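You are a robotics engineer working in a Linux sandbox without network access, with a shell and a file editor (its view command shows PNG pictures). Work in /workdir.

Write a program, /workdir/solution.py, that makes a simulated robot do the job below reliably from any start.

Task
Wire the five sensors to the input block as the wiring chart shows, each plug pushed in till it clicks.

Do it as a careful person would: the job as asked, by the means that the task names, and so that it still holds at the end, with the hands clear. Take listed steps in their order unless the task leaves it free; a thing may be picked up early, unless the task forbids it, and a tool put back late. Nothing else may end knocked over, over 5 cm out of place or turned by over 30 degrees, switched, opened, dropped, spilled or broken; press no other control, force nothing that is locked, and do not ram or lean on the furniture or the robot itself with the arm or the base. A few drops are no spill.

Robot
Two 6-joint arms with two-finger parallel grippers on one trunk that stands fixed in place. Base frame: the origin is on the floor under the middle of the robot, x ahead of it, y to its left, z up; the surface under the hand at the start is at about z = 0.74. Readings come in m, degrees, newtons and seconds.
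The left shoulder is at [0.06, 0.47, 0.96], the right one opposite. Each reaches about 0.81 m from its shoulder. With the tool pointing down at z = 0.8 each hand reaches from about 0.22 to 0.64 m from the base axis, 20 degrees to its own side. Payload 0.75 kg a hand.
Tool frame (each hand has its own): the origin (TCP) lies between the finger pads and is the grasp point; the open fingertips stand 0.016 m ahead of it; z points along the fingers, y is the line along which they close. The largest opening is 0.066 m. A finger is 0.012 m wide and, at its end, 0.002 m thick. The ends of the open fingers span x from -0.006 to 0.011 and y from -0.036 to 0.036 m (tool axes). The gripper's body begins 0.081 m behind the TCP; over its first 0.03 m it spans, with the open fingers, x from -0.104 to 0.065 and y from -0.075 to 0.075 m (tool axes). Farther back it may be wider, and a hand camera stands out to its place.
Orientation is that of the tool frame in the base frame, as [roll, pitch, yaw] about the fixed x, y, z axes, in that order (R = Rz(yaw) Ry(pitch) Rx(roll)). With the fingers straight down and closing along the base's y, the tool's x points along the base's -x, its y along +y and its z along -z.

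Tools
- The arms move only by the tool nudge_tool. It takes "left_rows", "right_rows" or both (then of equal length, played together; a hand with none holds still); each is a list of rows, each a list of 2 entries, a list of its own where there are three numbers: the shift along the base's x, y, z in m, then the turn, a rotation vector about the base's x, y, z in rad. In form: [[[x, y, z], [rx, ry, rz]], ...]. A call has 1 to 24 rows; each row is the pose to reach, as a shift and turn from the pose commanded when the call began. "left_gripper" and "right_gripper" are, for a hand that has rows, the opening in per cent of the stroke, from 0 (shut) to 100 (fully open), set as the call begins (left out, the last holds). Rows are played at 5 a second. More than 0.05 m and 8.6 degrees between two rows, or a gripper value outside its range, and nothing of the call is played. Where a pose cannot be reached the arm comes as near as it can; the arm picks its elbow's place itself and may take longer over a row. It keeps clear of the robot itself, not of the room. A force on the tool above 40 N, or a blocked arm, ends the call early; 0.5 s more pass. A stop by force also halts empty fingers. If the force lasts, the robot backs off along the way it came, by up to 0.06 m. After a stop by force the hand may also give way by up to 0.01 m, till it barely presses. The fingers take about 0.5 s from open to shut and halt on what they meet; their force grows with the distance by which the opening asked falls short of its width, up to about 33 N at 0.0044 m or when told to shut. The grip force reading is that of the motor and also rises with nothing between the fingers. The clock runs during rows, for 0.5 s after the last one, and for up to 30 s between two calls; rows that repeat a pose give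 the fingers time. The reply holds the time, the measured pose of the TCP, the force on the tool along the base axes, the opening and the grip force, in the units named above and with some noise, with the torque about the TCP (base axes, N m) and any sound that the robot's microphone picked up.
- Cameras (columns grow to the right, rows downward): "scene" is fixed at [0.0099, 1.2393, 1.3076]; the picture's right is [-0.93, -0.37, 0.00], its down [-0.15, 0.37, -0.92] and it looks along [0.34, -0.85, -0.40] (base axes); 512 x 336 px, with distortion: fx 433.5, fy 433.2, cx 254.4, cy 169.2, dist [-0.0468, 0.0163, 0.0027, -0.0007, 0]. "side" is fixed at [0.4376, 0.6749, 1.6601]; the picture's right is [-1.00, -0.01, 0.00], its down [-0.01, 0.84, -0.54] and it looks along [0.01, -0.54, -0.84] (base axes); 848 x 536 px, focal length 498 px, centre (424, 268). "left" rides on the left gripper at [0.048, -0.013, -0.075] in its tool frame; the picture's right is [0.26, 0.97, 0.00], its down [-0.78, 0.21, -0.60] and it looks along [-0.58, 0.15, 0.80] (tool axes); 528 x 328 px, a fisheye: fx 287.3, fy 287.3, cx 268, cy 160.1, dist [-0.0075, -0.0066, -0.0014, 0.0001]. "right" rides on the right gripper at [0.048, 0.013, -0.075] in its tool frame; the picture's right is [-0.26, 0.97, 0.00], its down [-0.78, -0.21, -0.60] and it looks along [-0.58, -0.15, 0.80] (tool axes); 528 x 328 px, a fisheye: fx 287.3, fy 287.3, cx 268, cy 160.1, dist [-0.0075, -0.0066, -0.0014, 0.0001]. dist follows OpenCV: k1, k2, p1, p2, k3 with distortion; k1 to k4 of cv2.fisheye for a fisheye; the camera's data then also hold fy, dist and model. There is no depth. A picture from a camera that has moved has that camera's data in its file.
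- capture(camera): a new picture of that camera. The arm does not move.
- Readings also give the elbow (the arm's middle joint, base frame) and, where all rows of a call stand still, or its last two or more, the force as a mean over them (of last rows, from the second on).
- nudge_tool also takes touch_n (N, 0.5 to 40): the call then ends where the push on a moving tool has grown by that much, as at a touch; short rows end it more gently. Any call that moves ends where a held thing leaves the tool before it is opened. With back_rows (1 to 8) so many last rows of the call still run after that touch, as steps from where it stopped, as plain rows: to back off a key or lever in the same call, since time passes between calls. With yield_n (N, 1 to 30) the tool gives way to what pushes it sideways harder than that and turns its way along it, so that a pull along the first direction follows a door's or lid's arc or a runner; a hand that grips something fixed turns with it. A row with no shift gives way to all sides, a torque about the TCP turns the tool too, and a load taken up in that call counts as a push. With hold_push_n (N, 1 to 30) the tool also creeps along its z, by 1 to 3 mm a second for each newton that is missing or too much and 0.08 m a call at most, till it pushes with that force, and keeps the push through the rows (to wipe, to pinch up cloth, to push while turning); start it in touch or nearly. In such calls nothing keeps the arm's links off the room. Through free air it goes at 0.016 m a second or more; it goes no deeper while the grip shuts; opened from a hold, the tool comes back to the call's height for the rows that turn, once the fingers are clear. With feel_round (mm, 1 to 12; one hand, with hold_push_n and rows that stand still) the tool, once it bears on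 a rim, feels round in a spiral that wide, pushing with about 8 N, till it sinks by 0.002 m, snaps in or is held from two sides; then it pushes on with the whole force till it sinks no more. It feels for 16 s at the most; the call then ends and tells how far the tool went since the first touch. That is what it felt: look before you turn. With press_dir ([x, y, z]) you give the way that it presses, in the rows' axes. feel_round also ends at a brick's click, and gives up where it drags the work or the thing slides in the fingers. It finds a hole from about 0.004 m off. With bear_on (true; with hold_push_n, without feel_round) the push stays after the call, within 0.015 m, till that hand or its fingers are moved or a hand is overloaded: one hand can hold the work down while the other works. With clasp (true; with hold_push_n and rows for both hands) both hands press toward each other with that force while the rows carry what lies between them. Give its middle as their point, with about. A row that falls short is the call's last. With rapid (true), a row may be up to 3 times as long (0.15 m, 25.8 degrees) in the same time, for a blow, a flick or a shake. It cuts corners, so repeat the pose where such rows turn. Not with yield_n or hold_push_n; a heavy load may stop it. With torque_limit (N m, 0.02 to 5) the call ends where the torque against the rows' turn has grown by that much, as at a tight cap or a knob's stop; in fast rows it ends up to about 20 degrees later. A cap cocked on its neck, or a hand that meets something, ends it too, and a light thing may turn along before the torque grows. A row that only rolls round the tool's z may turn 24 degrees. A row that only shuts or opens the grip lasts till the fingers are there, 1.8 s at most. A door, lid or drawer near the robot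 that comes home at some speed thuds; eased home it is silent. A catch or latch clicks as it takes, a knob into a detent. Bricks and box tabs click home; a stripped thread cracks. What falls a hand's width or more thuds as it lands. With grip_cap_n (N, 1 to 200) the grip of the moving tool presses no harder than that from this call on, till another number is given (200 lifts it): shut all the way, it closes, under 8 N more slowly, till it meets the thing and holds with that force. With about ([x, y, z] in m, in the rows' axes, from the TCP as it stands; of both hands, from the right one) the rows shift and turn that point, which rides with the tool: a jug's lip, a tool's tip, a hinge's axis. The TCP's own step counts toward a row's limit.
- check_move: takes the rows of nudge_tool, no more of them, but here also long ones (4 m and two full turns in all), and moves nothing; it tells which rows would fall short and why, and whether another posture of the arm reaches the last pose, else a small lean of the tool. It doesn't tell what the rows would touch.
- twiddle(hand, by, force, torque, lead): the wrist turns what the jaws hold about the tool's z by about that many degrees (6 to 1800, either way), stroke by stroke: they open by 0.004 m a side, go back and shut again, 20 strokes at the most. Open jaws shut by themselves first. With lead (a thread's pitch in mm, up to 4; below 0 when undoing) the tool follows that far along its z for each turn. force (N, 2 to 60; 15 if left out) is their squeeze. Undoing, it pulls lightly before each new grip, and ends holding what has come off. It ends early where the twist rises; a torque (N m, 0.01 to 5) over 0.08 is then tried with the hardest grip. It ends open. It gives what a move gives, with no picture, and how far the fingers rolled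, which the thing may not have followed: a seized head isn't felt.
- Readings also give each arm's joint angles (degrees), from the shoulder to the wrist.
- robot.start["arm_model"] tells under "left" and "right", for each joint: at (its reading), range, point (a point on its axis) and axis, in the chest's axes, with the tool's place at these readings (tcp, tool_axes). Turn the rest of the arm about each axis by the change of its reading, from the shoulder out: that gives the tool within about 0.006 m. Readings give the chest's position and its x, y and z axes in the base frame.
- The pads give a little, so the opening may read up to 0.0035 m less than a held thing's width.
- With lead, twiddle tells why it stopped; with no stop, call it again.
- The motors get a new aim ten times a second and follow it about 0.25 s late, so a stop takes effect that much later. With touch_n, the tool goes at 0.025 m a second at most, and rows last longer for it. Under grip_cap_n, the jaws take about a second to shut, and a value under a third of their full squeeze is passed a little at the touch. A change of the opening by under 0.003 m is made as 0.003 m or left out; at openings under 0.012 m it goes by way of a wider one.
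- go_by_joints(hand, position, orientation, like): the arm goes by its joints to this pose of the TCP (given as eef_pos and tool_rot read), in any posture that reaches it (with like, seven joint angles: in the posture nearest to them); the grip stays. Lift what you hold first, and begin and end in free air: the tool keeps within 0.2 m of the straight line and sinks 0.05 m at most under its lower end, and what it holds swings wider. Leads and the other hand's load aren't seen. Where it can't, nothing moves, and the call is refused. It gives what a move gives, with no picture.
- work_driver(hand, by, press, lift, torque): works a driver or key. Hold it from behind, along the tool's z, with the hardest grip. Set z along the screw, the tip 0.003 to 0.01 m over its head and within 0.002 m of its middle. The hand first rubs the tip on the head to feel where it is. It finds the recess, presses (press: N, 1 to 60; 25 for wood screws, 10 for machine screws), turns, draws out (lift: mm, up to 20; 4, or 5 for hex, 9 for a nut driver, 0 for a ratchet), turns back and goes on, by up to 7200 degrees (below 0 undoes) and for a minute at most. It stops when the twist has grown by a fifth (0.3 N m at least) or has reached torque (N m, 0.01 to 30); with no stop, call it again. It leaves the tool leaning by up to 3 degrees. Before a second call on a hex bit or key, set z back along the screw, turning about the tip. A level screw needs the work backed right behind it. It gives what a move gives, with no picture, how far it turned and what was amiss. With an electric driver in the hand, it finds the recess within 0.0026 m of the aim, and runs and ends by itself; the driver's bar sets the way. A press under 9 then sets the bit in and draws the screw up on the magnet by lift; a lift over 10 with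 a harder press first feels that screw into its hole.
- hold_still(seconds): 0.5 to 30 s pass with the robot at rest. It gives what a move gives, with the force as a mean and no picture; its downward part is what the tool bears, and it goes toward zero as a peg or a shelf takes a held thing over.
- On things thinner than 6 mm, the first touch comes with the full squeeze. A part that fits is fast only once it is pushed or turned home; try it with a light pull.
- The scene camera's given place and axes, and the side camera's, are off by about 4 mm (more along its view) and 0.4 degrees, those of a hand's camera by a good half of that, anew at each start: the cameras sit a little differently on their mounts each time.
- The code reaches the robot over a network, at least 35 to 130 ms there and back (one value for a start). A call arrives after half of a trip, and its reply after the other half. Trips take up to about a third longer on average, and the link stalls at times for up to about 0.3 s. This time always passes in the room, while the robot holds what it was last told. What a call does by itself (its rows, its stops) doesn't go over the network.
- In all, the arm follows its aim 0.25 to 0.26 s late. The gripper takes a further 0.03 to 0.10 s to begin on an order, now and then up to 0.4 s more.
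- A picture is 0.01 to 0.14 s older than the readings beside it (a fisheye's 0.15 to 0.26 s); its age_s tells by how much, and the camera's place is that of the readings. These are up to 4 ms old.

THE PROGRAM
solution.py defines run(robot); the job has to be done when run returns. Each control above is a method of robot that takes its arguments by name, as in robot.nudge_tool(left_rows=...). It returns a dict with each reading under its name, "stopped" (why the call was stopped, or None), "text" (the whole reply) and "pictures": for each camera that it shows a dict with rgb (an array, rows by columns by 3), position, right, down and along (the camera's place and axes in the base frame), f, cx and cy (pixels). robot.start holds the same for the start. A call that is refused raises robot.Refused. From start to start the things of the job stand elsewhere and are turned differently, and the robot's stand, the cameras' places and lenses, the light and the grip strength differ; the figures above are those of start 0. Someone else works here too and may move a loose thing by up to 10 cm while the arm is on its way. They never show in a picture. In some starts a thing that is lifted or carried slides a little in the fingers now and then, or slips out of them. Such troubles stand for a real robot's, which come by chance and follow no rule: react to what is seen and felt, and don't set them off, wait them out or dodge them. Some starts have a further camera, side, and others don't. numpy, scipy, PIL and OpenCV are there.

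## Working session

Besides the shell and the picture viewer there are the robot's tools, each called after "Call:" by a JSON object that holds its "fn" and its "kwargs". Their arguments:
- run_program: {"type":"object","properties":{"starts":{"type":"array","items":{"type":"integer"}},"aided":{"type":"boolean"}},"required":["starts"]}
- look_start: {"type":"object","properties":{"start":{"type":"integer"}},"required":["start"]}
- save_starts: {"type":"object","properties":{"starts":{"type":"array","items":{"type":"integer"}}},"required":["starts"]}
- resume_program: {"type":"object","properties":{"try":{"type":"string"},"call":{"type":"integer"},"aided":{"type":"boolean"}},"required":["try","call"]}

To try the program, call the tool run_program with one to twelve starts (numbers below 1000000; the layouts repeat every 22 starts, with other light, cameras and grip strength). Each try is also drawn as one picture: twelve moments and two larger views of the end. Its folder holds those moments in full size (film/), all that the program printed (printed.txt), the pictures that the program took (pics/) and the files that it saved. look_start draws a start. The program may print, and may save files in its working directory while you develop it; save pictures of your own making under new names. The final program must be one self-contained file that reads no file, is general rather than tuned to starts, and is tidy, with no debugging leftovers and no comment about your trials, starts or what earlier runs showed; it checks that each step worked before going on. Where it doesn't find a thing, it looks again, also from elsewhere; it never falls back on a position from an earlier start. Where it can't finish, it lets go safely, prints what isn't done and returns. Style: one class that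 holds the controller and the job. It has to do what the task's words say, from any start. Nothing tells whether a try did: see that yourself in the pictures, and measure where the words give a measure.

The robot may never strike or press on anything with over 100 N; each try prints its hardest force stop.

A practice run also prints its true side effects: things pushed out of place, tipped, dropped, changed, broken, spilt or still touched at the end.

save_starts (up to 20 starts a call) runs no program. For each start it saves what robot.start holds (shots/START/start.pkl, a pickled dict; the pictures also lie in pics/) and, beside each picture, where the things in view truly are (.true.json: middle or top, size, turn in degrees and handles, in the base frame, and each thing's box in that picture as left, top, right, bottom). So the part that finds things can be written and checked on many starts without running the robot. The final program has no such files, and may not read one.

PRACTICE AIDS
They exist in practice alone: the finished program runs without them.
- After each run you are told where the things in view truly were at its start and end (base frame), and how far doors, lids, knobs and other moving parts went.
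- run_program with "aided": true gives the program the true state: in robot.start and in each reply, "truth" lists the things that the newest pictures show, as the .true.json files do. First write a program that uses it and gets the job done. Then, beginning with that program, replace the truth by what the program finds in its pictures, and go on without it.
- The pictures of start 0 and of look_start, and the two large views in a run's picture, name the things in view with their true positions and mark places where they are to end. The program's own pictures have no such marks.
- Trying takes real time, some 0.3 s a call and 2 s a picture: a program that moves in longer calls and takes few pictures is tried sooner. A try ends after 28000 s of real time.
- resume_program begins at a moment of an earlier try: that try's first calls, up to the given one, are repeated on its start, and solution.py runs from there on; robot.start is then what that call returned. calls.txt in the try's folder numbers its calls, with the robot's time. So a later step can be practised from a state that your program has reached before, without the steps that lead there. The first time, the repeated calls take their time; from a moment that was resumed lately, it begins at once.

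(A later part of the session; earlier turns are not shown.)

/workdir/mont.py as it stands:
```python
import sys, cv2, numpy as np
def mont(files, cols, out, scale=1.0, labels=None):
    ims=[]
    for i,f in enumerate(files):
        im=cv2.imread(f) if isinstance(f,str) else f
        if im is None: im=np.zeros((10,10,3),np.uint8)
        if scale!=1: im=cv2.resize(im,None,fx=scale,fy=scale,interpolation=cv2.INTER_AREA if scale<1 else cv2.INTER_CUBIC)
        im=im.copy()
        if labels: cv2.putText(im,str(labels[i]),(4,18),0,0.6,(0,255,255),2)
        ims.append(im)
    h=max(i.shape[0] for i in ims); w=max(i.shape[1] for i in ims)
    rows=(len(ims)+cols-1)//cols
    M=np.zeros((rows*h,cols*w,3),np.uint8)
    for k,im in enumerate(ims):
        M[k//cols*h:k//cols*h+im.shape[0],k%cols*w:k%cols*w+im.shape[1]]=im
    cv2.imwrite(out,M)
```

```bash
cd /workdir && sed -n 520,980p dev/main.py
```

```text
    axis = attitude(0, tilt, 0)[0]
    return Record(place=TIP - [0, 0, 0.006] + 0.004 * axis, tilt=tilt, axis=axis)


def finger_outline(side):
    """Points on the edges of the open fingers' inner faces, in the tool frame."""
    points = []
    for y, front, rear in ((-side, 0.085, 0.359), (side, 0.20, 0.308)):
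        corners = np.array([[-0.0016 - 0.03 * front, -0.014], [-0.0016, 0.016],
                            [0.0088, 0.016], [0.0088 + 0.02 * rear, -0.004]])
        for a, b, count in zip(corners, corners[1:], (10, 6, 10)):
            points += [[x, 0.0333 * y, z] for x, z in a + np.linspace(0.15, 0.85, count)[:, None] * (b - a)]
    return np.array(points)


# ---------------------------------------------------------------- controller and job

class Wiring:
    def __init__(self, robot):
        self.robot = robot
        self.left, self.right = self.make_arm('left', 1, 'rail'), self.make_arm('right', -1, 'block')
        self.arms = (self.left, self.right)
        self.faces, self.chart, self.clicks, self.missed = {}, None, 0, []
        self.read(robot.start)

    # ------------------------------------------------------------ moving

    def make_arm(self, name, side, device):
        start = self.robot.start
        given, chest = start['arm_model'][name], np.array(start['chest position'])
        low, high = np.radians(given['range'])[JOINTS].T
        lines = np.array(given['axis'])[JOINTS]
        model = Record(q=np.radians(given['at'])[JOINTS], low=low + 0.008, high=high - 0.008,
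                       lines=lines / np.linalg.norm(lines, axis=1)[:, None],
                       points=np.array(given['point'])[JOINTS] + chest,
                       tcp=np.array(given['tcp']) + chest, axes=square_up(given['tool_axes']).T)
        return Record(name=name, side=side, device=device, model=model, offset=np.zeros(6), lag=np.zeros(6),
                      camera=None, mount=np.zeros(3), twist=np.zeros(3), free=None, studied=[],
                      table=None, plugs=[], others=[], slot=None, prices={}, tries=[], filled=[], held=None, stray=None)

    def other(self, arm):
        return self.right if arm is self.left else self.left

    def read(self, reply):
        """Take in the readings; arm.tcp and arm.axes are corrected by the calibration."""
        self.reply = reply
        for arm in self.arms:
            coarse = np.radians(reply[arm.name + '_joint angles'])[JOINTS]
            axes = Rotation.from_euler('xyz', reply[arm.name + '_tool_rot'], degrees=True).as_matrix()
            fine = inverse(arm.model, np.array(reply[arm.name + '_eef_pos']), axes, coarse)
            arm.q = fine if fine is not None and np.abs(fine - coarse).max() < DEG else coarse
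            arm.tcp, arm.axes, _ = forward(arm.model, arm.q + arm.offset)
            arm.gap, arm.force = reply[arm.name + '_finger_gap'], np.array(reply[arm.name + '_ft_force'])

    def angles(self, arm, tcp=None, angles=None):
        """Yaw, tilt and roll, with the yaw taken within the range of the last joint."""
        tcp, angles = (arm.tcp, angles_of(arm.axes)) if tcp is None else (tcp, np.array(angles, float))
        out = tcp - arm.model.points[0]
        neutral = np.arctan2(out[1], out[0])
        angles[0] = neutral + wrap(angles[0] - neutral)
        return angles

    def steps_to(self, arm, tcp, angles, pace):
        turn = self.angles(arm, tcp, angles) - self.angles(arm)
        return int(np.ceil(max(np.linalg.norm(tcp - arm.tcp) / 0.03, np.linalg.norm(turn) / (6 * DEG), 0.01) / pace))

    def path(self, arm, tcp, angles, count):
        """Joint readings along the straight way to a pose, or None if the arm cannot follow it."""
        start, end = self.angles(arm), self.angles(arm, tcp, angles)
        q, way = arm.q + arm.offset, []
        for part in np.arange(1, count + 1) / count:
            q = inverse(arm.model, arm.tcp + part * (tcp - arm.tcp), attitude(*(start + part * (end - start))), q)
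            if q is None:
                return None
            way.append(q - arm.offset)
        return way

    def play(self, aims, **options):
        """Play each arm's joint aims as rows; arm.lag is how far the aim then lies beyond the joints."""
        for arm, way in aims:
            origin, axes, _ = forward(arm.model, arm.q + arm.lag)
            options[arm.name + '_rows'] = [[(tcp - origin).tolist(), turn_between(axes, turned).tolist()]
                                           for tcp, turned, _ in (forward(arm.model, q) for q in way)]
        self.read(self.robot.nudge_tool(**options))
        self.clicks += 'snap' in str(self.reply.get('heard'))
        for arm, way in aims:
            arm.lag = np.zeros(6) if self.reply['stopped'] else way[-1] - arm.q
        for arm in self.arms:
            if arm.held and arm.gap < 0.003:
                arm.stray, arm.held = self.held_place(arm), None
                raise RuntimeError(f'a plug slipped out of the {arm.name} hand')
        return not self.reply['stopped']

    def aim(self, arm, target, count):
        """Lead the joints' aim evenly to a target, however far the arm stays behind it."""
        return self.play([(arm, [*np.linspace(arm.q + arm.lag, target, count + 1)[1:], target, target])])

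    def follow(self, ways, **options):
        """Follow joint paths, leading each joint by the slack that its friction takes up."""
        aims, before = [], []
        for arm, way in ways:
            band = np.maximum(DEAD_BAND, np.abs(arm.lag)) if len(way) < 4 else DEAD_BAND
            lags = [arm.lag]
            for step in np.diff([arm.q, *way], axis=0):
                lags.append(np.clip(lags[-1] + 10 * step, -band, band))
            aims.append((arm, np.add(way, lags[1:])))
            before.append((arm, arm.q, lags[-1], np.abs(way - arm.q).max(0)))
        if not self.play(aims, **options):
            return False
        for arm, was, lag, travel in before:
            moved = (np.abs(arm.q - was) > 0.12 * DEG) | (travel > 2 * DEG)
            arm.lag = np.where(moved, np.clip(lag, -DEAD_BAND, DEAD_BAND),
                               np.clip(arm.lag, -2 * DEAD_BAND, 2 * DEAD_BAND))
        return True

    def move(self, *goals, pace=1., **options):
        """Take arms straight to their goals (arm, tcp, angles) together."""
        count = max(self.steps_to(*goal, pace) for goal in goals)
        ways = [(goal[0], self.path(*goal, count)) for goal in goals]
        if any(way is None for _, way in ways):
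            return False
        if count > 22:
            return (self.follow([(arm, way[:20]) for arm, way in ways], **options)
                    and self.move(*goals, pace=pace, **options))
        return self.follow([(arm, way + way[-1:] * 2) for arm, way in ways], **options)

    # ------------------------------------------------------------ looking and calibrating

    def look(self, arm):
        """A picture of the hand's camera, placed by the calibration."""
        picture = self.robot.capture(camera=arm.name)['pictures'][arm.name]
        if arm.camera is None:
            tcp, axes, _ = forward(arm.model, arm.q)
            arm.camera = dict(f=picture['f'], centre=np.array([picture['cx'], picture['cy']]),
                              lens=np.r_[picture['dist'][::-1], 1], seat=axes.T @ (picture['position'] - tcp),
                              seat_axes=axes.T @ square_up([picture['right'], picture['down'], picture['along']]).T)
        view = Record(rgb=picture['rgb'].astype(np.float32), free=arm.free, q=arm.q, **arm.camera)
        return self.place_view(arm, view, arm.offset, arm.twist)

    @staticmethod
    def place_view(arm, view, offset, twist):
        tcp, axes, _ = forward(arm.model, view.q + offset)
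        view.place, view.axes = tcp + axes @ (view.seat + arm.mount), axes @ view.seat_axes @ spin(twist)
        return view

    def learn_fingers(self, arm, views):
        """Find what the open fingers hide, and from their outline how the camera sits on the hand."""
        light = cv2.GaussianBlur(np.max([view.rgb.max(-1) for view in views], 0), (0, 0), 0.7)
        dark = light < 0.42 * np.median(light[:70, 200:330])
        _, parts, stats, _ = cv2.connectedComponentsWithStats(cv2.erode((~dark).astype(np.uint8), np.ones((5, 5))))
        between = binary_fill_holes(parts == 1 + stats[1:, cv2.CC_STAT_AREA].argmax())
        arm.free = cv2.erode(between.astype(np.uint8), np.ones((3, 3)))
        edge = cv2.GaussianBlur(distance_transform_edt(~dark) - distance_transform_edt(dark), (0, 0), 1)
        camera = Record(**{**vars(views[0]), 'place': views[0].seat, 'axes': views[0].seat_axes})
        outline = finger_outline(arm.side)
        misfit = lambda mount: np.r_[map_coordinates(edge, project(camera, outline - mount).T[::-1], order=1,
                                                     mode='nearest'), mount / 0.003]
        for loss in ('soft_l1', 'cauchy'):
            arm.mount = least_squares(misfit, arm.mount, loss=loss, x_scale=1e-3).x
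        for view in views:
            view.free = arm.free
            self.place_view(arm, view, arm.offset, arm.twist)

    def adjust(self, arm):
        """Fit the joints' reading errors and the device's place to all marks seen. Gives the misfit in pixels."""
        spread = np.array([0.3, 0.6, 0.6, 2.5, 2.5, 2.5, 0.2, 0.2, 0.2]) * DEG

        def misfit(x):
            errors = [project(self.place_view(arm, view, x[:6], x[6:9]), on_face(x[9:], *view.marks.T[:3]))
                      - view.marks[:, 3:] for view in arm.studied]
            return np.r_[np.concatenate(errors).ravel() / 0.5, x[:9] / spread]

        x = least_squares(misfit, np.r_[arm.offset, arm.twist, self.face(arm)], loss='soft_l1', x_scale=0.01).x
        arm.offset, arm.twist, self.faces[arm.device] = x[:6], x[6:9], x[9:]
        self.read(self.reply)
        return 0.5 * np.median(np.abs(misfit(x)))

    def study(self, arm, view):
        """Add a picture of the arm's device to its calibration, if it shows enough marks."""
        for reach in (0.014, 0.006):
            marks = face_marks(view, arm.device, self.face(arm), reach)
            if len(marks) < 3:
                break
            view.marks = marks
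            arm.studied = [seen for seen in arm.studied if seen is not view] + [view]
            self.adjust(arm)
        print(arm.name, len(marks), self.face(arm).round(4), np.degrees(arm.offset).round(2))  # dev

    def calibrated(self, arm):
        """Whether many marks were seen, those at both ends of the device among them, and all agree."""
        slots = [mark[0] for view in arm.studied for mark in view.marks]
        ends = SLOTS[arm.device][[0, -1]]
        print('calibrated', arm.name, len(slots), [slots.count(end) for end in ends], slots and self.adjust(arm))  # dev
        return len(slots) >= 20 and all(end in slots for end in ends) and self.adjust(arm) < 0.8

    def face_goal(self, arm, u, distance, height, yaw):
        """A goal from which the camera faces the point u of the arm's device."""
        yaw = self.face(arm)[2] + yaw * DEG
        tcp = on_face(self.face(arm), u, height) - distance * heading(yaw)
        return self.first_free((arm, tcp, (yaw, tilt * DEG, -arm.side * roll * DEG))
                               for tilt, roll in ((9, 0), (12, 12), (15, 24), (20, 36)))

    def overlook(self, arms, x, spread, tilt):
        """Pictures from high over the table, with the hands that far to either side."""
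        self.move(*[(arm, np.array([x, 0.06 + arm.side * spread, 1.0]), (0, tilt * DEG, 0)) for arm in arms],
                  **{arm.name + '_gripper': 100 for arm in arms})
        return [self.look(arm) for arm in arms]

    def locate_device(self, arm, view):
        """Begin the arm's calibration afresh with a picture, if its device is found there."""
        arm.offset, arm.twist, arm.studied = np.zeros(6), np.zeros(3), []
        self.read(self.reply)
        score, face = find_face(self.place_view(arm, view, arm.offset, arm.twist), arm.device, view.place[1])
        print(arm.name, arm.mount.round(4), score, face)  # dev
        if score > 0.55:
            self.faces[arm.device] = face
            self.study(arm, view)
        return bool(arm.studied)

    def find_devices(self):
        """Find the sensor rail and the input block, and calibrate each arm on its device."""
        pictures = [self.overlook(self.arms, *pose) for pose in ((0.38, 0.27, -25), (0.33, 0.27, 5), (0.31, 0.2, 28))]
        for arm, views in zip(self.arms, zip(*pictures)):
            self.learn_fingers(arm, views)
        arms, views = self.arms, pictures[-1]
        for spread, tilt in ((0.33, 25), (0.13, 25), (0.25, 38), (0.42, 15), (0.2, 20), (0.3, 10)):
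            found = [arm for arm, view in zip(arms, views) if self.locate_device(arm, view)]
            for shot in ((0, 0.20, 0.13, 0), (0, 0.16, 0.10, 30), (0, 0.16, 0.10, -30), (0, 0.12, 0.07, 0),
                         (0.07, 0.08, 0.045, 0), (-0.07, 0.08, 0.045, 0)):
                goals = [goal for goal in (self.face_goal(arm, *shot) for arm in found) if goal]
                if goals and self.move(*goals):
                    for arm, _, _ in goals:
                        self.study(arm, self.look(arm))
            arms = [arm for arm in arms if not self.calibrated(arm)]
            if not arms:
                return
            views = self.overlook(arms, 0.3, spread, tilt)
        raise RuntimeError(f'the {arms[0].device} was not found')

    def study_chart(self):
        """Read from the chart which input each sensor goes to."""
        arm, front = self.left, self.faces['rail'][0]
        digits = block_digits(self.right.studied, self.faces['block'])
        self.move(self.rest(self.left), self.rest(self.right))
        for back, aside, z, tilt in ((0.18, 0.03, 1.08, 18), (0.13, 0.08, 1.1, 12), (0.25, -0.03, 1.04, 26)):
            views = []
            for yaw in (10, -10, -30):
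                if self.move((arm, np.array([front - back, self.middle() + aside, z]), (yaw * DEG, tilt * DEG, 0))):
                    views.append(self.look(arm))
            score, foot = find_chart(views) if views else (0, None)
            inputs = read_chart(views, foot, digits) if score > 0.5 else None
            if inputs is not None:
                self.chart = foot
                self.move(self.rest(arm))
                return inputs
        raise RuntimeError('the wiring chart could not be read')

    # ------------------------------------------------------------ places

    def face(self, arm):
        return self.faces[arm.device]

    def middle(self):
        return (self.faces['rail'][1] + self.faces['block'][1]) / 2

    def outward(self, arm, place):
        """How far a place is from the middle, on the arm's side."""
        return arm.side * (place[1] - self.middle())

    def rest(self, arm):
        return arm, np.array([min(self.face(arm)[0] - 0.17, 0.38), self.middle() + arm.side * 0.3, 0.98]), (0, 0, 0)

    def mouth(self, arm, slot):
        return on_face(self.face(arm), SLOTS[arm.device][slot], 0)

    def clear(self, tcp, angles, opening, margin=0.004):
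        """Whether the gripper keeps off the devices, their plugs, the chart and the robot's stand in this pose."""
        points = tcp + hand_points(opening) @ attitude(*angles).T
        margin = np.where(np.arange(len(points)) < 24, margin / 4, margin)
        height = points[:, 2] - TABLE

        def local(face, middle=0):
            out = points[:, :2] - face[:2]
            return np.abs(out @ heading(face[2] - np.pi / 2)[:2] - middle), out @ heading(face[2])[:2]

        hit = (points[:, 0] < STAND_FRONT) & (points[:, 2] < STAND_TOP)
        for arm in self.arms:
            plugs = [(SLOTS[arm.device][slot], PLUG_BOX) for slot in arm.filled]
            for middle, (half, front, back, top) in [(0, box) for box in BOXES[arm.device]] + plugs:
                u, w = local(self.face(arm), middle)
                hit |= (u < half + margin) & (w > front - margin) & (w < back + margin) & (height < top + margin)
        if self.chart is not None:
            u, w = local(self.chart)
            hit |= (u < 0.23) & (height < 0.28) & (w > height * np.tan(CHART_LEAN) - 0.015)
        return not hit.any()

    def reachable(self, arm, tcp, angles):
        """Whether the arm has this pose with its elbow and wrist well bent."""
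        model = arm.model
        wrist = tcp + attitude(*angles) @ model.axes.T @ (model.points[4] - model.tcp)
        span = np.linalg.norm(model.points[[1, 4]] - model.points[2], axis=1).sum()
        if not 0.2 < np.linalg.norm(wrist - model.points[1]) < span - 0.012:
            return False
        home = Record(model=model, q=model.q, offset=0, tcp=model.tcp, axes=model.axes)
        way = self.path(home, tcp, angles, 5)
        return way is not None and way[-1][4] > 11 * DEG

    def first_free(self, goals, opening=STROKE):
        """The first of these goals that is in reach and clear of everything."""
        return next((goal for goal in goals if self.clear(*goal[1:], opening) and self.reachable(*goal)), None)

    def travel(self, goal, opening=None):
        """Go to a goal high enough to pass over plugs, leads and devices."""
        arm, tcp, _ = goal
        options = {} if opening is None else {arm.name + '_gripper': 100 * opening / STROKE}
        start, end = self.angles(arm), self.angles(*goal)
        for rise in (0, 0.04, 0.09):
            level = max(min(arm.tcp[2], tcp[2]), TABLE + 0.08) + rise
            corners = [np.r_[point[:2], max(point[2], level)] for point in (arm.tcp, tcp)]
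            if all(self.clear(corners[0] + part * (corners[1] - corners[0]), start + part * (end - start),
                              max(arm.gap, opening or 0)) for part in np.linspace(0.05, 0.95, 12)):
                break
        if corners[0][2] > arm.tcp[2] + 0.004:
            self.move((arm, corners[0], start))
        if corners[1][2] > tcp[2] + 0.004:
            self.move((arm, corners[1], end), **options)
        if self.move(goal, **options):
            return True
        return not self.reply['stopped'] and self.move(self.rest(arm)) and self.move(goal, **options)

    # ------------------------------------------------------------ finding plugs

    def gaze(self, arm, target, yaw, distance, lean=0):
        """A goal from which the camera looks down on a point of the table, with the camera's top towards yaw."""
        sight = np.array([-0.42, 0.14 * arm.side, 0.9]) * distance
        seat = np.array([0.048, -0.013 * arm.side, -0.075])
        leans = sorted(product((-22, -35, -8, 8), ROLLS), key=lambda a: abs(a[0] + 22) + abs(a[1] - lean))
        leans = [(yaw, tilt * DEG, roll * DEG) for tilt, roll in leans]
        return self.first_free((arm, target - attitude(*angles) @ (seat + sight), angles) for angles in leans)

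    def plugs_in(self, top):
        """The loose plugs that a top view shows."""
        plugs = find_plugs(top)
        for arm in self.arms:
            taken = [on_face(self.face(arm), u, 0, w) for u in SLOTS[arm.device][arm.filled] for w in (-0.013, -0.03)]
            for place in taken + ([self.held_place(arm)] if arm.held else []):
                image = top.camera + (place - top.camera) * (PLUG_Z - top.camera[2]) / (place[2] - top.camera[2])
                plugs = [plug for plug in plugs if np.linalg.norm(plug.place - image) > 0.016]
        return plugs

    def survey(self, *arms):
        """Find the loose plugs that are for each arm, from more places while some are missing or doubtful."""
        for arm in arms:
            arm.plugs = []
        for index, (back, out) in enumerate(SURVEY):
            for arm in arms:
                if index > 1 and sum(plug.score > 0.75 for plug in arm.plugs) + len(arm.filled) >= len(SENSORS):
                    continue
                target = np.array([self.face(arm)[0] - back, self.middle() + arm.side * out, PLUG_Z])
                goal = self.gaze(arm, target, arm.side * 90 * DEG, 0.36)
                if goal and self.travel(goal, STROKE):
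                    top = top_view(self.look(arm), self.faces, target, (0.17, 0.22))
                    arm.plugs = distinct(arm.plugs + [plug for plug in self.plugs_in(top) if self.outward(
                        arm, plug.place + 0.15 * heading(plug.yaw)) > 0])
                    arm.table = arm.table if index and arm.table else top
        for arm in arms:  # dev
            print('survey', arm.name, [(*p.place[:2].round(3).tolist(), round(p.yaw / DEG), round(p.score, 2)) for p in arm.plugs])  # dev

    def look_closely(self, arm, plug):
        """The same plug as seen from close above, or None if it is not there any more.

        Where the first look shows it poorly, a second one is taken from the robot's side.
        """
        finds = []
        for sight in ((plug.yaw, 0.22), (arm.side * 90 * DEG, 0.25, -arm.side * 12)):
            goal = self.gaze(arm, plug.place, *sight)
            if goal and self.travel(goal, STROKE):
                top = top_view(self.look(arm), self.faces, plug.place, (0.07, 0.07))
                finds += [seen for seen in self.plugs_in(top) if apart(seen, plug) < 0.009]
                print('  close', arm.name, round(plug.score, 2), [(seen.place[:2].round(4), round(seen.yaw / DEG), round(seen.score, 2)) for seen in finds])  # dev
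            if any(seen.score > min(plug.score - 0.04, 0.8) for seen in finds):
                break
        return max(finds, key=lambda seen: seen.score, default=None)

    def find_partner(self, arm, across):
        """Draw the other hand's plug outward, and that far across, and see which plug on this side follows it."""
        other, before = self.other(arm), arm.plugs
        start, goal = self.shift_goal(other, 0), self.draw_goal(other, [across, other.side * TUG, 0])
        self.move(goal, pace=0.4, touch_n=26)
        if np.linalg.norm((goal[1] - other.tcp)[:2]) > 0.014:
            print('SNAG', other.name, (goal[1] - other.tcp).round(3))  # dev
            self.move(start, pace=0.6)
            self.lift(other)
        self.survey(arm)
        pairs = match_up(displaced(arm.plugs, before), displaced(before, arm.plugs))
        moved = sorted(((other.side * (new.place - old.place)[1], new) for new, old in pairs
                        if apart(new, old) < 1.5 * TUG), key=lambda pair: -pair[0])
        print('tug', [(round(a, 4), round(np.linalg.norm(b.place - self.held_place(other)), 3)) for a, b in moved])  # dev
        taut = [(shift, new) for shift, new in moved if shift > 0.4 * TUG
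                and abs(np.linalg.norm(new.place - self.held_place(other)) - LEAD_SPAN) < 0.032]
        if taut and all(new is taut[0][1] or shift < 0.65 * taut[0][0] for shift, new in taut):
            return taut[0][1]
        return None

    def find_stray(self, arm):
        """The plug that the hand has lost or laid down: the one that none of the other loose plugs accounts for."""
        self.survey(arm)
        for plug in displaced(arm.plugs, arm.others):
            if np.linalg.norm(plug.place - arm.stray) < 0.015:
                return plug
        pairs = match_up(arm.plugs, arm.others)
        surplus = [plug for plug in arm.plugs if all(plug is not known for known, _ in pairs)]
        return surplus[0] if len(surplus) == 1 and len(arm.plugs) + len(arm.filled) == len(SENSORS) else None

    # ------------------------------------------------------------ taking plugs

    def price_tilts(self, arm):
        """How ill each tilt of the hand on a plug suits the socket that the plug is for."""
        prices = {}
        for tilt in TILTS:
            roll = self.socket_roll(arm, usual_hold(tilt - DEG), 50)
            if roll is not None:
                prices[tilt] = (roll / (35 * DEG)) ** 2 + ((tilt - TILTS[0]) / (25 * DEG)) ** 2
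        if not prices:
            raise RuntimeError(f'a socket of the {arm.device} is out of reach')
        arm.prices = {tilt: min(prices.get(tilt, np.inf) - min(prices.values()), 3 + abs(tilt)) for tilt in TILTS}

    def plan_grasp(self, arm, plug):
        """The cheapest way to take a plug, if possible with the hand tilted as its socket needs."""
        leans = sorted((arm.prices[tilt] + (roll / (16 * DEG)) ** 2 + (roll / (22 * DEG)) ** 8, tilt, roll)
                       for tilt, roll in product(TILTS, np.array([0, 6, -6, 12, -12, 18, -18, 24, -24]) * DEG))
        for way in sorted((straddling(plug), raking(plug)), key=lambda way: way.cost):
            hindrance = way.cost + 2 * sum(apart(plug, missed) < 0.005 for missed in self.missed)
            point = plug.place + way.along * heading(plug.yaw) + way.shift * heading(plug.yaw + np.pi / 2)
            for (price, tilt, roll), width in product(leans, (way.opening, min(way.opening, 0.019))):
                angles, run = (plug.yaw, tilt, roll), way.run * heading(plug.yaw)
                axes = attitude(*angles)
                depth = (PLUG_Z - TABLE + ((hand_points(width)[:12] - TIP) @ axes.T)[:, 2].min()) / -axes[2, 2]
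                tcp, up = point - axes @ (TIP - [0, 0, depth]), axes[:, 2] / axes[2, 2]
                if (depth > (0.0022 if width > 0.019 else 0.0012)
                        and all(self.clear(tcp + shift, angles, width) for shift in (0, run))
                        and all(self.reachable(arm, tcp + shift, angles) for shift in (0, run + 0.07 * up))):
                    return Record(hindrance=hindrance, price=price, tcp=tcp, up=up, run=run, angles=angles,
                                  opening=width)
        return Record(hindrance=np.inf, price=np.inf)

    def grip(self, arm, opening):
        self.follow([(arm, [arm.q] * 2)], **{arm.name + '_gripper': 100 * opening / STROKE})

    def held_place(self, arm):
        return arm.tcp + arm.axes @ arm.held.place

    def held_ends(self, arm, view):
        view.tag, view.held, view.gap = 'held', arm.held, arm.gap  # dev
        return plug_ends(view, self.held_place(arm), arm.axes @ arm.held.axis)[0]

    def gauge(self, arm, plug):
        """Measure how the gripped plug sits in the fingers; where its dark part looks too long, its pin is raised."""
        view, tilt = self.look(arm), self.angles(arm)[1]
        axis, _, up = attitude(0, tilt, 0)
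        arm.held = Record(place=arm.axes.T @ (plug.place - arm.tcp) * [1, 0, 1], tilt=tilt, axis=axis)
```

```bash
cd /workdir && sed -n 980,1420p dev/main.py
```

```text
        arm.held = Record(place=arm.axes.T @ (plug.place - arm.tcp) * [1, 0, 1], tilt=tilt, axis=axis)
        rear, front = self.held_ends(arm, view)
        print('  place', (arm.axes.T @ (plug.place - arm.tcp) * 1e3).round(1), 'ends', (np.r_[rear, front] * 1e3).round(1))  # dev
        arm.held.place += np.clip(np.median([rear, front, 0]), -0.003, 0.003) * axis
        arm.held.place += np.clip(front - rear - 0.0005, 0, 0.003) * up
        arm.held.ends = self.held_ends(arm, view)

    def firm(self, arm):
        """Whether the plug still sits in the fingers as it was taken; a lead may hide one of its ends."""
        slide = self.held_ends(arm, self.look(arm)) - arm.held.ends
        print('firm', arm.name, (slide * 1e3).round(1), arm.gap)  # dev
        return GRIP_GAPS[0] < arm.gap < GRIP_GAPS[1] and np.abs(slide).min() < 0.0009

    def finger_height(self, arm):
        return (arm.tcp + hand_points(arm.gap)[:12] @ arm.axes.T)[:, 2].min() - TABLE

    def descend(self, arm, plan):
        """Bring the open fingers down on the table about a plug; False where they stop on something."""
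        free = max(arm.force[2], 2)

        def lower(shift, rise, slack, pace):
            for _ in range(3):
                self.move((arm, plan.tcp + shift + rise * plan.up, plan.angles), pace=pace, touch_n=20)
                height = arm.tcp[2] - plan.tcp[2]
                if _: print('  deeper', _, rise, ((arm.tcp - plan.tcp - shift) * 1e3).round(1), round(arm.force[2] - free), arm.gap)  # dev
                if height < rise + slack or arm.force[2] > free + 6:
                    break
            return height < rise + max(slack, 0.0055 - rise, 0.0035)

        stages = ((0.033, 0.006, 0.7), (0.015, 0.0035, 0.3), (0.005, 0.0035, 0.25))
        if not all(lower(plan.run, *stage) for stage in stages):
            return False
        if plan.run.any():
            lower(plan.run, 0.0015, 0.0015, 0.25)
            self.grip(arm, plan.opening)
            for part in (0.5, 0.1):
                lower(part * plan.run, 0.0015, 0.0015, 0.2)
        return lower(0, -0.0005, 0.0018, 0.25)

    def pick(self, arm, plug, limit=np.inf):
        """Take a plug by its body and draw it off the table and the device, if its hindrance is under limit."""
        seen = self.look_closely(arm, plug)
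        plan = seen and self.plan_grasp(arm, seen)
        print('pick', arm.name, seen and (seen.place.round(4), round(seen.yaw / DEG), round(seen.score, 2)), plan and (round(plan.hindrance, 2), round(plan.price, 2), plan.price < 99 and (np.degrees(plan.angles).round(), plan.opening, round(np.linalg.norm(plan.run), 3))))  # dev
        self.missed.append(plug)
        if not (plan and plan.hindrance < limit and self.travel(
                (arm, plan.tcp + plan.run + 0.07 * plan.up, plan.angles), 0.002 if plan.run.any() else plan.opening)):
            return False
        if self.descend(arm, plan):
            height = self.finger_height(arm)  # dev
            self.grip(arm, 0)
            print('  lowest', round(height, 4), 'gap', arm.gap, np.round(self.reply[arm.name + '_ft_force']))  # dev
        if not GRIP_GAPS[0] < arm.gap < GRIP_GAPS[1]:
            print('MISSED', arm.name, arm.gap)  # dev
            print(f'The {arm.name} hand missed a plug.')
            self.let_go(arm)
            return False
        self.gauge(arm, seen)
        arm.others, arm.stray, self.missed = [loose for loose in arm.plugs if loose is not plug], None, self.missed[:-1]
        if self.other(arm).held:
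            self.move(self.shift_goal(self.other(arm), [0, arm.side * 0.02, 0]), pace=0.5)
        self.move(self.shift_goal(arm, 0.018 * plan.up), pace=0.5, **{arm.name + '_gripper': 0})
        if self.standoff(arm) < 0.07:
            self.move(self.draw_goal(arm, [self.standoff(arm) - 0.075, 0, 0]), pace=0.4)
        if self.among_wired_leads(arm):
            self.lift(arm)
        return True

    def let_go(self, arm):
        """Open the fingers a little and draw them off the plug."""
        arm.held = None
        self.grip(arm, 0.024)
        self.move(self.shift_goal(arm, -0.035 * arm.axes[:, 2]), pace=0.5)

    def ease(self, arm, plug):
        """A cost that is low for a plug that is free now, but that wired leads will cover or push off the table."""
        plan, back = self.plan_grasp(arm, plug), self.face(arm)[0] - plug.place[0]
        return (5 * np.hypot(back / 0.27, self.outward(arm, plug.place) / 0.38) - 60 * max(0, back - 0.21)
                - 150 * max(0, 0.05 - back) + 0.6 * plan.hindrance + 0.15 * plan.price + 3 * (1 - plug.score))

    def take_first_end(self):
        """Take a plug of any loose lead."""
        self.left.stray = self.right.stray = None
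        self.survey(*self.arms)
        offers = [(arm, plug) for arm in self.arms for plug in arm.plugs]
        if not offers:
            raise LookupError('no loose plug was found')
        self.pick(*min(offers, key=lambda offer: self.ease(*offer)))

    def take_other_end(self, arm):
        """Take the free plug of the lead that the other hand holds or has plugged in."""
        other = self.other(arm)
        if arm.stray is not None:
            plug = self.find_stray(arm)
            print('stray', arm.name, arm.stray.round(3), plug and plug.place.round(3))  # dev
            if not plug and not other.held:
                raise LookupError(f'a plug for the {arm.device} was not found')
            if (plug and self.pick(arm, plug)) or not other.held:
                return
            y = (plug.place if plug else arm.stray)[1] + other.side * (LEAD_SPAN - 0.07)
            self.carry(self.outward_goal(other, np.array([self.face(other)[0] - 0.12, y, PLUG_Z + 0.018])))
            arm.stray = None
            self.survey(arm)
        plug, across = arm.plugs[0] if len(arm.plugs) == 1 == len(SENSORS) - len(arm.filled) else None, 0
        for turn, limit in enumerate((1.5, 2.5, 4.5, 6.5, 9)):
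            if turn or not plug:
                plug = self.find_partner(arm, across)
            if plug and self.plan_grasp(arm, plug).hindrance < limit:
                if any(self.pick(arm, plug, limit + extra) for extra in (1, 3)):
                    return
            if self.outward(other, self.held_place(other)) > 0.5:
                break
            back = np.clip(0.26 - self.face(arm)[0] + plug.place[0], 0.08, 0.2) if plug else 0.13
            across = np.clip(self.standoff(other) - back, -TUG, TUG)
        self.put_down(other)
        self.missed.append(Record(place=other.stray))

    # ------------------------------------------------------------ carrying plugs

    def standoff(self, arm):
        return self.face(arm)[0] - self.held_place(arm)[0]

    def among_wired_leads(self, arm):
        """Whether a lead that hangs from its socket may be in the way of the held plug as it is drawn outward."""
        ahead = [self.outward(arm, self.mouth(arm, slot)) - self.outward(arm, self.held_place(arm))
                 for slot in arm.filled]
        return self.standoff(arm) < 0.15 and max(ahead, default=-1) > -0.05

    def lift(self, arm):
        print('LIFT', arm.name)  # dev
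        self.move(self.draw_goal(arm, [0, 0, CARRY_Z - self.held_place(arm)[2]]), pace=0.5, touch_n=26)

    def shift_goal(self, arm, shift):
        return arm, arm.tcp + shift, self.angles(arm)

    @staticmethod
    def carry_goal(arm, held, place, yaw, roll):
        """The goal that puts a plug, held that way, level at a place."""
        angles = (yaw, held.tilt, roll)
        return arm, place - attitude(*angles) @ held.place, angles

    def draw_goal(self, arm, shift):
        """The goal that shifts the held plug, rolled about its axis where the arm cannot follow otherwise."""
        goal = self.shift_goal(arm, shift)
        place, yaw = self.held_place(arm) + shift, self.angles(arm)[0]
        rolled = (self.carry_goal(arm, arm.held, place, yaw, roll * DEG) for roll in ROLLS)
        return goal if self.path(*goal, 2) else self.first_free(rolled, 0.024) or goal

    def outward_goal(self, arm, place):
        """A goal that puts the held plug at a place, pointing away from the other hand."""
        goals = [self.carry_goal(arm, arm.held, place, arm.side * 90 * DEG, roll * DEG) for roll in ROLLS]
        return self.first_free(goals, 0.024) or goals[0]

    def carry(self, *goals, **options):
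        """Carry the held plugs to their goals, high enough to pass over those that are plugged in."""
        self.move(*[self.shift_goal(arm, [min(0, self.standoff(arm) - 0.05), -arm.side * 0.01,
                                          CARRY_Z - self.held_place(arm)[2]]) for arm, _, _ in goals], pace=0.6)
        above = [(arm, np.r_[tcp[:2], CARRY_Z - (attitude(*angles) @ arm.held.place)[2]], angles)
                 for arm, tcp, angles in goals]
        return self.move(*above, pace=0.8, **options) and self.move(*goals, pace=0.6, **options)

    def on_one_lead(self):
        """Draw the held plugs apart till their lead holds the hands back; False if they get too far apart for one."""
        between = lambda: self.held_place(self.left) - self.held_place(self.right)
        goals = lambda shifts: [self.shift_goal(arm, shift) for arm, shift in zip(self.arms, shifts)]
        while (span := np.linalg.norm(between())) < LEAD_SPAN + 0.05:
            step = min(0.06, LEAD_SPAN + 0.075 - span)
            shares = [np.outer([share, share - 1], between() * step / span) for share in (0.5, 1, 0)]
            free = [shifts for shifts in shares if all(self.first_free([goal], 0.024) for goal in goals(shifts))]
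            if not free:
                return True
            print('  before', round(span, 4), round(step, 3), len(free), self.left.force.round(), self.right.force.round())  # dev
            self.move(*goals(free[0]), pace=0.5, touch_n=26)
            print('stretch', round(np.linalg.norm(between()), 4), round(span + step - np.linalg.norm(between()), 4), self.left.force.round(), self.right.force.round(), (self.reply['stopped'] or '')[:70])  # dev
            if np.linalg.norm(between()) < span + step - 0.016:
                self.move(*goals(-free[0]), pace=0.6)
                return True
        return False

    def put_down(self, arm):
        """Set the held plug on the table below it."""
        arm.stray = np.r_[self.held_place(arm)[:2], PLUG_Z]
        sink = min(self.held_place(arm)[2] - PLUG_Z, self.finger_height(arm)) - 0.002
        self.move(self.shift_goal(arm, [0, 0, -sink]), pace=0.4, touch_n=20)
        self.let_go(arm)

    def lay_down(self, arm):
        """Lay the held plug where it can be taken anew, with its lead so straight that it stays there."""
        other = self.other(arm)
        if other.slot in other.filled:
            outs = [LEAD_SPAN - 0.13 - self.outward(other, self.mouth(other, other.slot))]
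        else:
            outs = [0.33, 0.39, 0.45]

        def cost(place):
            spot = Record(place=place, yaw=arm.side * 90 * DEG, score=1, top=arm.table)
            bare = read_map(arm.table, arm.table.tones[..., 1] * arm.table.seen, [*place[:2], spot.yaw],
                            *grid(0.03, 0.016, 0.002))
            plan = self.plan_grasp(arm, spot)
            return plan.hindrance + plan.price + 15 * (1 - bare.mean()) + 3 * self.outward(arm, place)

        place = min((np.array([self.face(arm)[0] - back, self.middle() + arm.side * out, PLUG_Z])
                     for back in np.arange(0.08, 0.19, 0.015) for out in outs), key=cost) + [0, 0, 0.018]
        print('LAY DOWN', arm.name, place.round(3))  # dev
        print(f'The {arm.name} hand lays its plug down to take it anew.')
        goals = [self.outward_goal(arm, place)]
        if other.held:
            goals.append(self.outward_goal(other, place + [0, other.side * (LEAD_SPAN - 0.05), 0]))
        self.carry(*goals, touch_n=28)
        self.put_down(arm)

    # ------------------------------------------------------------ plugging in

    def socket_roll(self, arm, held, most=55):
        """The least roll with which a plug held that way can be pushed into the arm's socket, or None."""
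        yaw = self.face(arm)[2]
        seat = self.mouth(arm, arm.slot) - SEATED * heading(yaw)
        for roll in -arm.side * np.arange(0, most + 1 if held.tilt > 5 * DEG else 0, 3) * DEG:
            _, tcp, angles = self.carry_goal(arm, held, seat, yaw, roll)
            if self.clear(tcp, angles, 0.024, 0.002) and self.reachable(arm, tcp + 0.005 * heading(yaw), angles):
                return roll
        return None

    def socket_goal(self, arm, out, miss=(0, 0)):
        """The goal that holds the plug's middle that far before the arm's socket, and to its right and above it."""
        place = on_face(self.face(arm), SLOTS[arm.device][arm.slot] + miss[0], miss[1], -out)
        return self.carry_goal(arm, arm.held, place, self.face(arm)[2], arm.held.roll)

    def socket_offset(self, arm):
        """How far the held plug's middle is to the right of its socket, above it and before it."""
        offset, yaw = self.held_place(arm) - self.mouth(arm, arm.slot), self.face(arm)[2]
        return np.array([offset @ heading(yaw - np.pi / 2), offset[2], -offset @ heading(yaw)])

    @staticmethod
    def best_aim(arm):
        """Where beside a socket's measured middle the pin is likeliest to enter, going by this arm's tries."""
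        spots = np.dstack(grid(0.004, 0.004, 0.00025)).reshape(-1, 2)
        near = lambda spot, spread: np.exp(-0.5 * np.sum((spots - spot) ** 2, 1) / spread ** 2)
        belief = near(0, 0.0014)
        for spot, entered, held in arm.tries:
            blame = 0.9 if held is arm.held else 0.5
            belief *= 0.3 + 0.7 * near(spot, 0.0015) if entered else 1 - blame * near(spot, 0.0014)
        return spots[belief.argmax()]

    def socket_joints(self, arm, out, miss):
        way = self.path(*self.socket_goal(arm, out, miss), 2)
        return way[-1] if way else arm.q

    def take_run_up(self, arm, out):
        """Draw back and come forward again towards that far before the socket, to take up the joints' slack."""
        for extra in (0.022, 0.009):
            self.move(self.socket_goal(arm, out + extra), pace=0.3)

    def steer(self, arm, out, miss, jacobian):
        """Edge up to that far before the socket. Gives how far the aim must lead, and the force that friction shows."""
        ahead = heading(self.face(arm)[2])
        for tries_left in (2, 1, 0):
            lead, drags = np.clip(np.linalg.solve(jacobian, np.r_[ahead, 0, 0, 0]) / 0.5, -1, 1) * DEAD_BAND, []
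            for step in out + np.array([0.005, 0.0025, 0]):
                self.aim(arm, self.socket_joints(arm, step, miss) + lead, 2)
                lead += 0.55 * np.clip(self.socket_joints(arm, step, miss) - arm.q, -0.5 * DEG, 0.5 * DEG)
                drags.append(arm.force)
                self.note(arm, round(step, 4))  # dev
            if not tries_left or np.linalg.norm(self.socket_offset(arm)[:2] - miss) < 0.002:
                return lead, min(drags, key=lambda force: force @ ahead)
            print('RESTEER', arm.name)  # dev
            self.take_run_up(arm, out)

    def push(self, arm):
        """Steer the plug into its socket and push ever harder till it clicks; a plug on the rim is not forced.

        Open fingers are steered about a plug that stands half in, and shut on it first.
        Gives 'click', 'rim', or 'stuck' where the hand went on past the rim without a click.
        """
        yaw, miss, clicks, anew = self.face(arm)[2], self.best_aim(arm), self.clicks, arm.gap > GRIP_GAPS[1]
        jacobian = forward(arm.model, self.socket_joints(arm, HALF_IN, miss) + arm.offset)[2]
        give = jacobian[:3].T / STIFFNESS[:, None]
        lead, drag = self.steer(arm, HALF_IN if anew else BEFORE, miss, jacobian)
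        entry = self.socket_offset(arm)
        if anew:
            self.grip(arm, 0)
            self.note(arm, 'shut', arm.gap)  # dev

        def press(force):
            """Push along the socket, and as little aside as keeps the arm's sag in bounds. Gives the force missing."""
            asides = sorted(range(-20, 21), key=abs)
            thrusts = [force * heading(yaw) + aside * heading(yaw + np.pi / 2) for aside in asides]
            thrust = min(thrusts, key=lambda thrust: max(np.linalg.norm(jacobian[:3] @ give @ thrust), MOST_SAG))
            out = np.clip(self.socket_offset(arm)[2] - 0.0015, 0.012, 0.022)
            self.aim(arm, self.socket_joints(arm, out, miss) + lead + give @ thrust, 3)
            self.note(arm, force, thrust.round(), (drag - arm.force).round())  # dev
            return thrust - (drag - arm.force)

        for forces in ((0, 5, 10, 14, 17, 20, 23, 26, 29, 32), (10, 20, 34), (10, 20, 38)):
            for force in forces:
                missing = press(force)
                entering = SLID < self.socket_offset(arm)[2] < RIM
                if self.clicks > clicks or self.reply['stopped'] or (force >= 14 and not entering):
                    break
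                if force >= 10 and entering:
                    lead += 0.4 * give @ np.clip(missing, -8, 8)
            if self.clicks > clicks or not entering:
                break
        if self.clicks > clicks:
            press(12)
        self.aim(arm, arm.q, 2)
        result = 'click' if self.clicks > clicks else 'stuck' if self.socket_offset(arm)[2] < RIM else 'rim'
        if result != 'stuck' and not anew:
            arm.tries.append((entry[:2], result == 'click', arm.held))
        print('retry' if anew else 'try', arm.name, (miss * 1e3).round(1), (entry * 1e3).round(1), result, round(self.socket_offset(arm)[2], 4), force)  # dev
        return result

    def note(self, arm, step, *more):  # dev
        print('push', arm.name, arm.slot, step, (self.reply['stopped'] or '')[30:60], self.reply.get('heard') or '', ((self.held_place(arm) - self.mouth(arm, arm.slot)) * 1e3).round(1), np.degrees(self.angles(arm) - self.socket_goal(arm, 0)[2]).round(1), np.round(arm.force), *more)  # dev
  # dev
    def stands_in_socket(self, arm):
        """Whether the plug in the fingers is seen standing half in its socket."""
        ahead = heading(self.face(arm)[2])
        shifts, sharpness = plug_ends(self.look(arm), self.mouth(arm, arm.slot) - HALF_IN * ahead, ahead)
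        print('stands', arm.name, (shifts * 1e3).round(1), sharpness.round(2))  # dev
        return np.abs(shifts - 0.001).max() < 0.004 and sharpness.min() > 0.05

    def push_home(self, arm):
        """Push the held plug into its socket: a little aside where it misses, with a new hold where it sticks."""
        half_in = False
        for tries_left in reversed(range(5)):
            result = self.push(arm)
            if result == 'click':
                return True
            print('NO CLICK', arm.name, result)  # dev
            if result == 'rim': self.stands_in_socket(arm)  # dev
            half_in = half_in or (result == 'stuck' and self.stands_in_socket(arm))
            if half_in and tries_left:
                self.grip(arm, 0.03)
                hold = usual_hold(arm.held.tilt)
                hold.roll, hold.ends = self.socket_roll(arm, hold), arm.held.ends
                arm.held = arm.held if hold.roll is None else hold
                self.take_run_up(arm, HALF_IN)
            else:
                self.take_run_up(arm, BEFORE)
                if result == 'stuck' or not self.firm(arm):
                    return False
        return False

    def plug_in(self, arms):
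        """Bring the held plugs to their sockets and push them home, or lay down one that is badly held."""
        for arm in arms:
            arm.held.roll = self.socket_roll(arm, arm.held)
            if arm.held.roll is None:
                return self.lay_down(arm)
        if not self.carry(*[self.socket_goal(arm, 0.048) for arm in arms]):
            return self.put_down(next((arm for arm in arms if arm.name in str(self.reply['stopped'])), arms[0]))
        self.move(*[self.socket_goal(arm, 0.037) for arm in arms], pace=0.3)
        for arm in arms:
            if not self.firm(arm):
                return self.lay_down(arm)
        for arm in arms:
            if not self.push_home(arm):
                return self.lay_down(arm)
            arm.filled.append(arm.slot)
            self.let_go(arm)

    def recheck(self, arm):
        """Look at the arm's sockets, and strike off those whose plugs have come out again."""
        goals = [self.face_goal(arm, u, 0.08, 0.08, 0) for u in (-0.085, 0, 0.085)]
        views = [self.look(arm) for goal in goals if goal and self.travel(goal, STROKE)]
        print('recheck', arm.name, [[round(float(lead_contrast(view, self.face(arm), u)), 2) for u in SLOTS[arm.device]] for view in views])  # dev
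        for slot in list(arm.filled):
            contrasts = [lead_contrast(view, self.face(arm), SLOTS[arm.device][slot]) for view in views]
            if 0 < max(contrasts, default=0) < 1.2:
                print(f'A plug has come out of the {arm.device}.')
                arm.filled.remove(slot)
                arm.stray, arm.others = self.mouth(arm, slot), []
        self.travel(self.rest(arm))

    # ------------------------------------------------------------ the job

    def wire(self, sensor, socket):
        """Connect a sensor and an input with one lead; the next step follows from what the hands hold."""
        self.left.slot, self.right.slot, self.missed = sensor, socket, []
        trouble = 'the lead could not be taken and plugged in'
        for _ in range(20):
            busy = [arm for arm in self.arms if arm.slot not in arm.filled]
            empty = [arm for arm in busy if not arm.held]
            if not busy:
                return
            for arm in busy:
                self.price_tilts(arm)
            try:
                if len(empty) == 2:
                    self.take_first_end()
                elif empty:
                    self.take_other_end(*empty)
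                elif len(busy) == 1 or len(self.left.filled) == len(SENSORS) - 1 or self.on_one_lead():
                    self.plug_in(busy)
                else:
                    for arm in busy:
                        self.put_down(arm)
                    raise RuntimeError('the hands held plugs of two different leads')
            except RuntimeError as error:
                trouble = error
                print('TROUBLE', error)  # dev
                print(f'Trying again: {error}.')
        raise RuntimeError(trouble)

    def withdraw(self):
        """Set down what the hands still hold and take them clear of the work."""
        for arm in self.arms:
            with suppress(RuntimeError, self.robot.Refused):
                if arm.held:
                    self.put_down(arm)
        for arm in self.arms:
            with suppress(RuntimeError, self.robot.Refused):
                if len(self.faces) == 2:
                    self.travel(self.rest(arm), STROKE)

    def work(self):
        """Wire the leads in the order of the inputs, so that no seated plug is in the way of the leaning hand."""
        inputs = [None] * len(SENSORS)
        try:
            self.find_devices()
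            inputs = self.study_chart()
            for _ in range(3):
                for sensor in np.argsort(inputs):
                    print('=====', list(SENSORS)[sensor], inputs[sensor] + 1)  # dev
                    self.wire(sensor, inputs[sensor])
                for arm in self.arms:
                    self.recheck(arm)
                if all(len(arm.filled) == len(SENSORS) for arm in self.arms):
                    break
        except Exception as error:
            import traceback; traceback.print_exc()  # dev
            print(f'Stopped: {error}.')
        self.withdraw()
        for sensor, name in enumerate(SENSORS):
            if sensor not in self.left.filled or inputs[sensor] not in self.right.filled:
                print(f'Not wired: {name}.')


def run(robot):
    Wiring(robot).work()
```

```bash
cd /workdir && ls runs | tail -20; head -40 runs/038_start329/log.txt | cut -c1-250; cat runs/038_start329/printed.txt | head -30; ls runs/038_start329/pics | head -30; cat show.py
```

```text
037_start321
037_start322
037_start323
037_start324
037_start325
037_start326
037_start327
037_start328
038_start329
038_start330
038_start331
038_start332
038_start333
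038_start334
038_start335
038_start336
038_start337
038_start338
038_start348
038_start353
[1]    move 1 True [('left', [0.38, 0.33, 1.0], [0.0, -25.0, 0.0], [-0.9, -0.1, 0.5]), ('right', [0.38, -0.21, 1.0], [0.0, -25.0, 0.0], [-3.2, -0.8, 1.9])]  
[4]    move 1 True [('left', [0.33, 0.33, 1.0], [0.0, 5.0, 0.0], [0.3, 1.5, 0.8]), ('right', [0.33, -0.21, 1.0], [0.0, 5.0, 0.0], [2.5, -0.4, -1.3])]  
[7]    move 1 True [('left', [0.31, 0.26, 1.0], [0.0, 28.0, 0.0], [-0.6, 0.6, -2.3]), ('right', [0.31, -0.14, 1.0], [0.0, 28.0, 0.0], [-0.8, -0.0, 1.5])]  
[9] left [-0.0026  0.0006  0.0014] 0.7654411792755127 [ 0.63128716  0.39569072 -0.06981317]
[9] left 5 [0.6268 0.3682 0.0887] [-0.   -0.11 -0.11  1.5  -3.61  1.33]
[9] right [-0.002   0.0008  0.0023] 0.4868086874485016 [ 0.61479011 -0.05365032  0.27925268]
[9] Stopped: 'block'.
[9] Not wired: BEAM.
[9] Not wired: GUARD.
[9] Not wired: AIR.
[9] Not wired: DISC.
[9] Not wired: SPEED.
Traceback (most recent call last):
  File "/workdir/dev/main.py", line 1400, in work
    self.find_devices()
    ~~~~~~~~~~~~~~~~~^^
  File "/workdir/dev/main.py", line 749, in find_devices
    goals = [goal for goal in (self.face_goal(arm, *shot) for arm in found) if goal]
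                              ^^^^^^^^^^^^^^^^^^^^^^^^^^^^^^^^^^^^^^^^^^^^^
  File "/workdir/dev/main.py", line 749, in <genexpr>
    goals = [goal for goal in (self.face_goal(arm, *shot) for arm in found) if goal]
                               ~~~~~~~~~~~~~~^^^^^^^^^^^^
  File "/workdir/dev/main.py", line 719, in face_goal
    return self.first_free((arm, tcp, (yaw, tilt * DEG, -arm.side * roll * DEG))
           ~~~~~~~~~~~~~~~^^^^^^^^^^^^^^^^^^^^^^^^^^^^^^^^^^^^^^^^^^^^^^^^^^^^^^
  File "/workdir/dev/main.py", line 829, in first_free
    return next((goal for goal in goals if self.clear(*goal[1:], opening) and self.reachable(*goal)), None)
  File "/workdir/dev/main.py", line 829, in <genexpr>
    return next((goal for goal in goals if self.clear(*goal[1:], opening) and self.reachable(*goal)), None)
                                           ~~~~~~~~~~^^^^^^^^^^^^^^^^^^^^
  File "/workdir/dev/main.py", line 809, in clear
    u, w = local(self.face(arm), middle)
                 ~~~~~~~~~^^^^^
  File "/workdir/dev/main.py", line 780, in face
    return self.faces[arm.device]
           ~~~~~~~~~~^^^^^^^^^^^^
KeyError: 'block'
[9] Stopped: 'block'.
[9] Not wired: BEAM.
[9] Not wired: GUARD.
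000_left.json
000_left.png
000_right.json
000_right.png
000_scene.json
000_scene.png
000_side.json
000_side.png
002_left.json
002_left.png
003_right.json
003_right.png
005_left.json
005_left.png
006_right.json
006_right.png
009_left.json
009_left.png
010_right.json
010_right.png
import sys; sys.path.insert(0,'dev')
import rec,numpy as np
from mont import mont
# show.py run:call,call,a-b ...  [c=cols] [s=scale] [z=crop]
ims=[];lab=[];cols=3;sc=1;crop=0
for a in sys.argv[1:]:
    if a.startswith('c='): cols=int(a[2:]); continue
    if a.startswith('s='): sc=float(a[2:]); continue
    if a.startswith('z='): crop=1; continue
    run,sel=a.split(':'); d=rec.load(run)
    for t in sel.split(','):
        lo,hi=(t.split('-')+[t])[:2]
        for v in d['views']:
            if int(lo)<=v.call<=int(hi): ims.append(v.rgb[::-1,::-1,::-1].astype(np.uint8)); lab.append(f'{run}:{v.call}{v.arm[0]}')
if crop: ims=[i[90:,150:380] for i in ims]
mont(ims,cols,'v/a.png',sc,lab)
```

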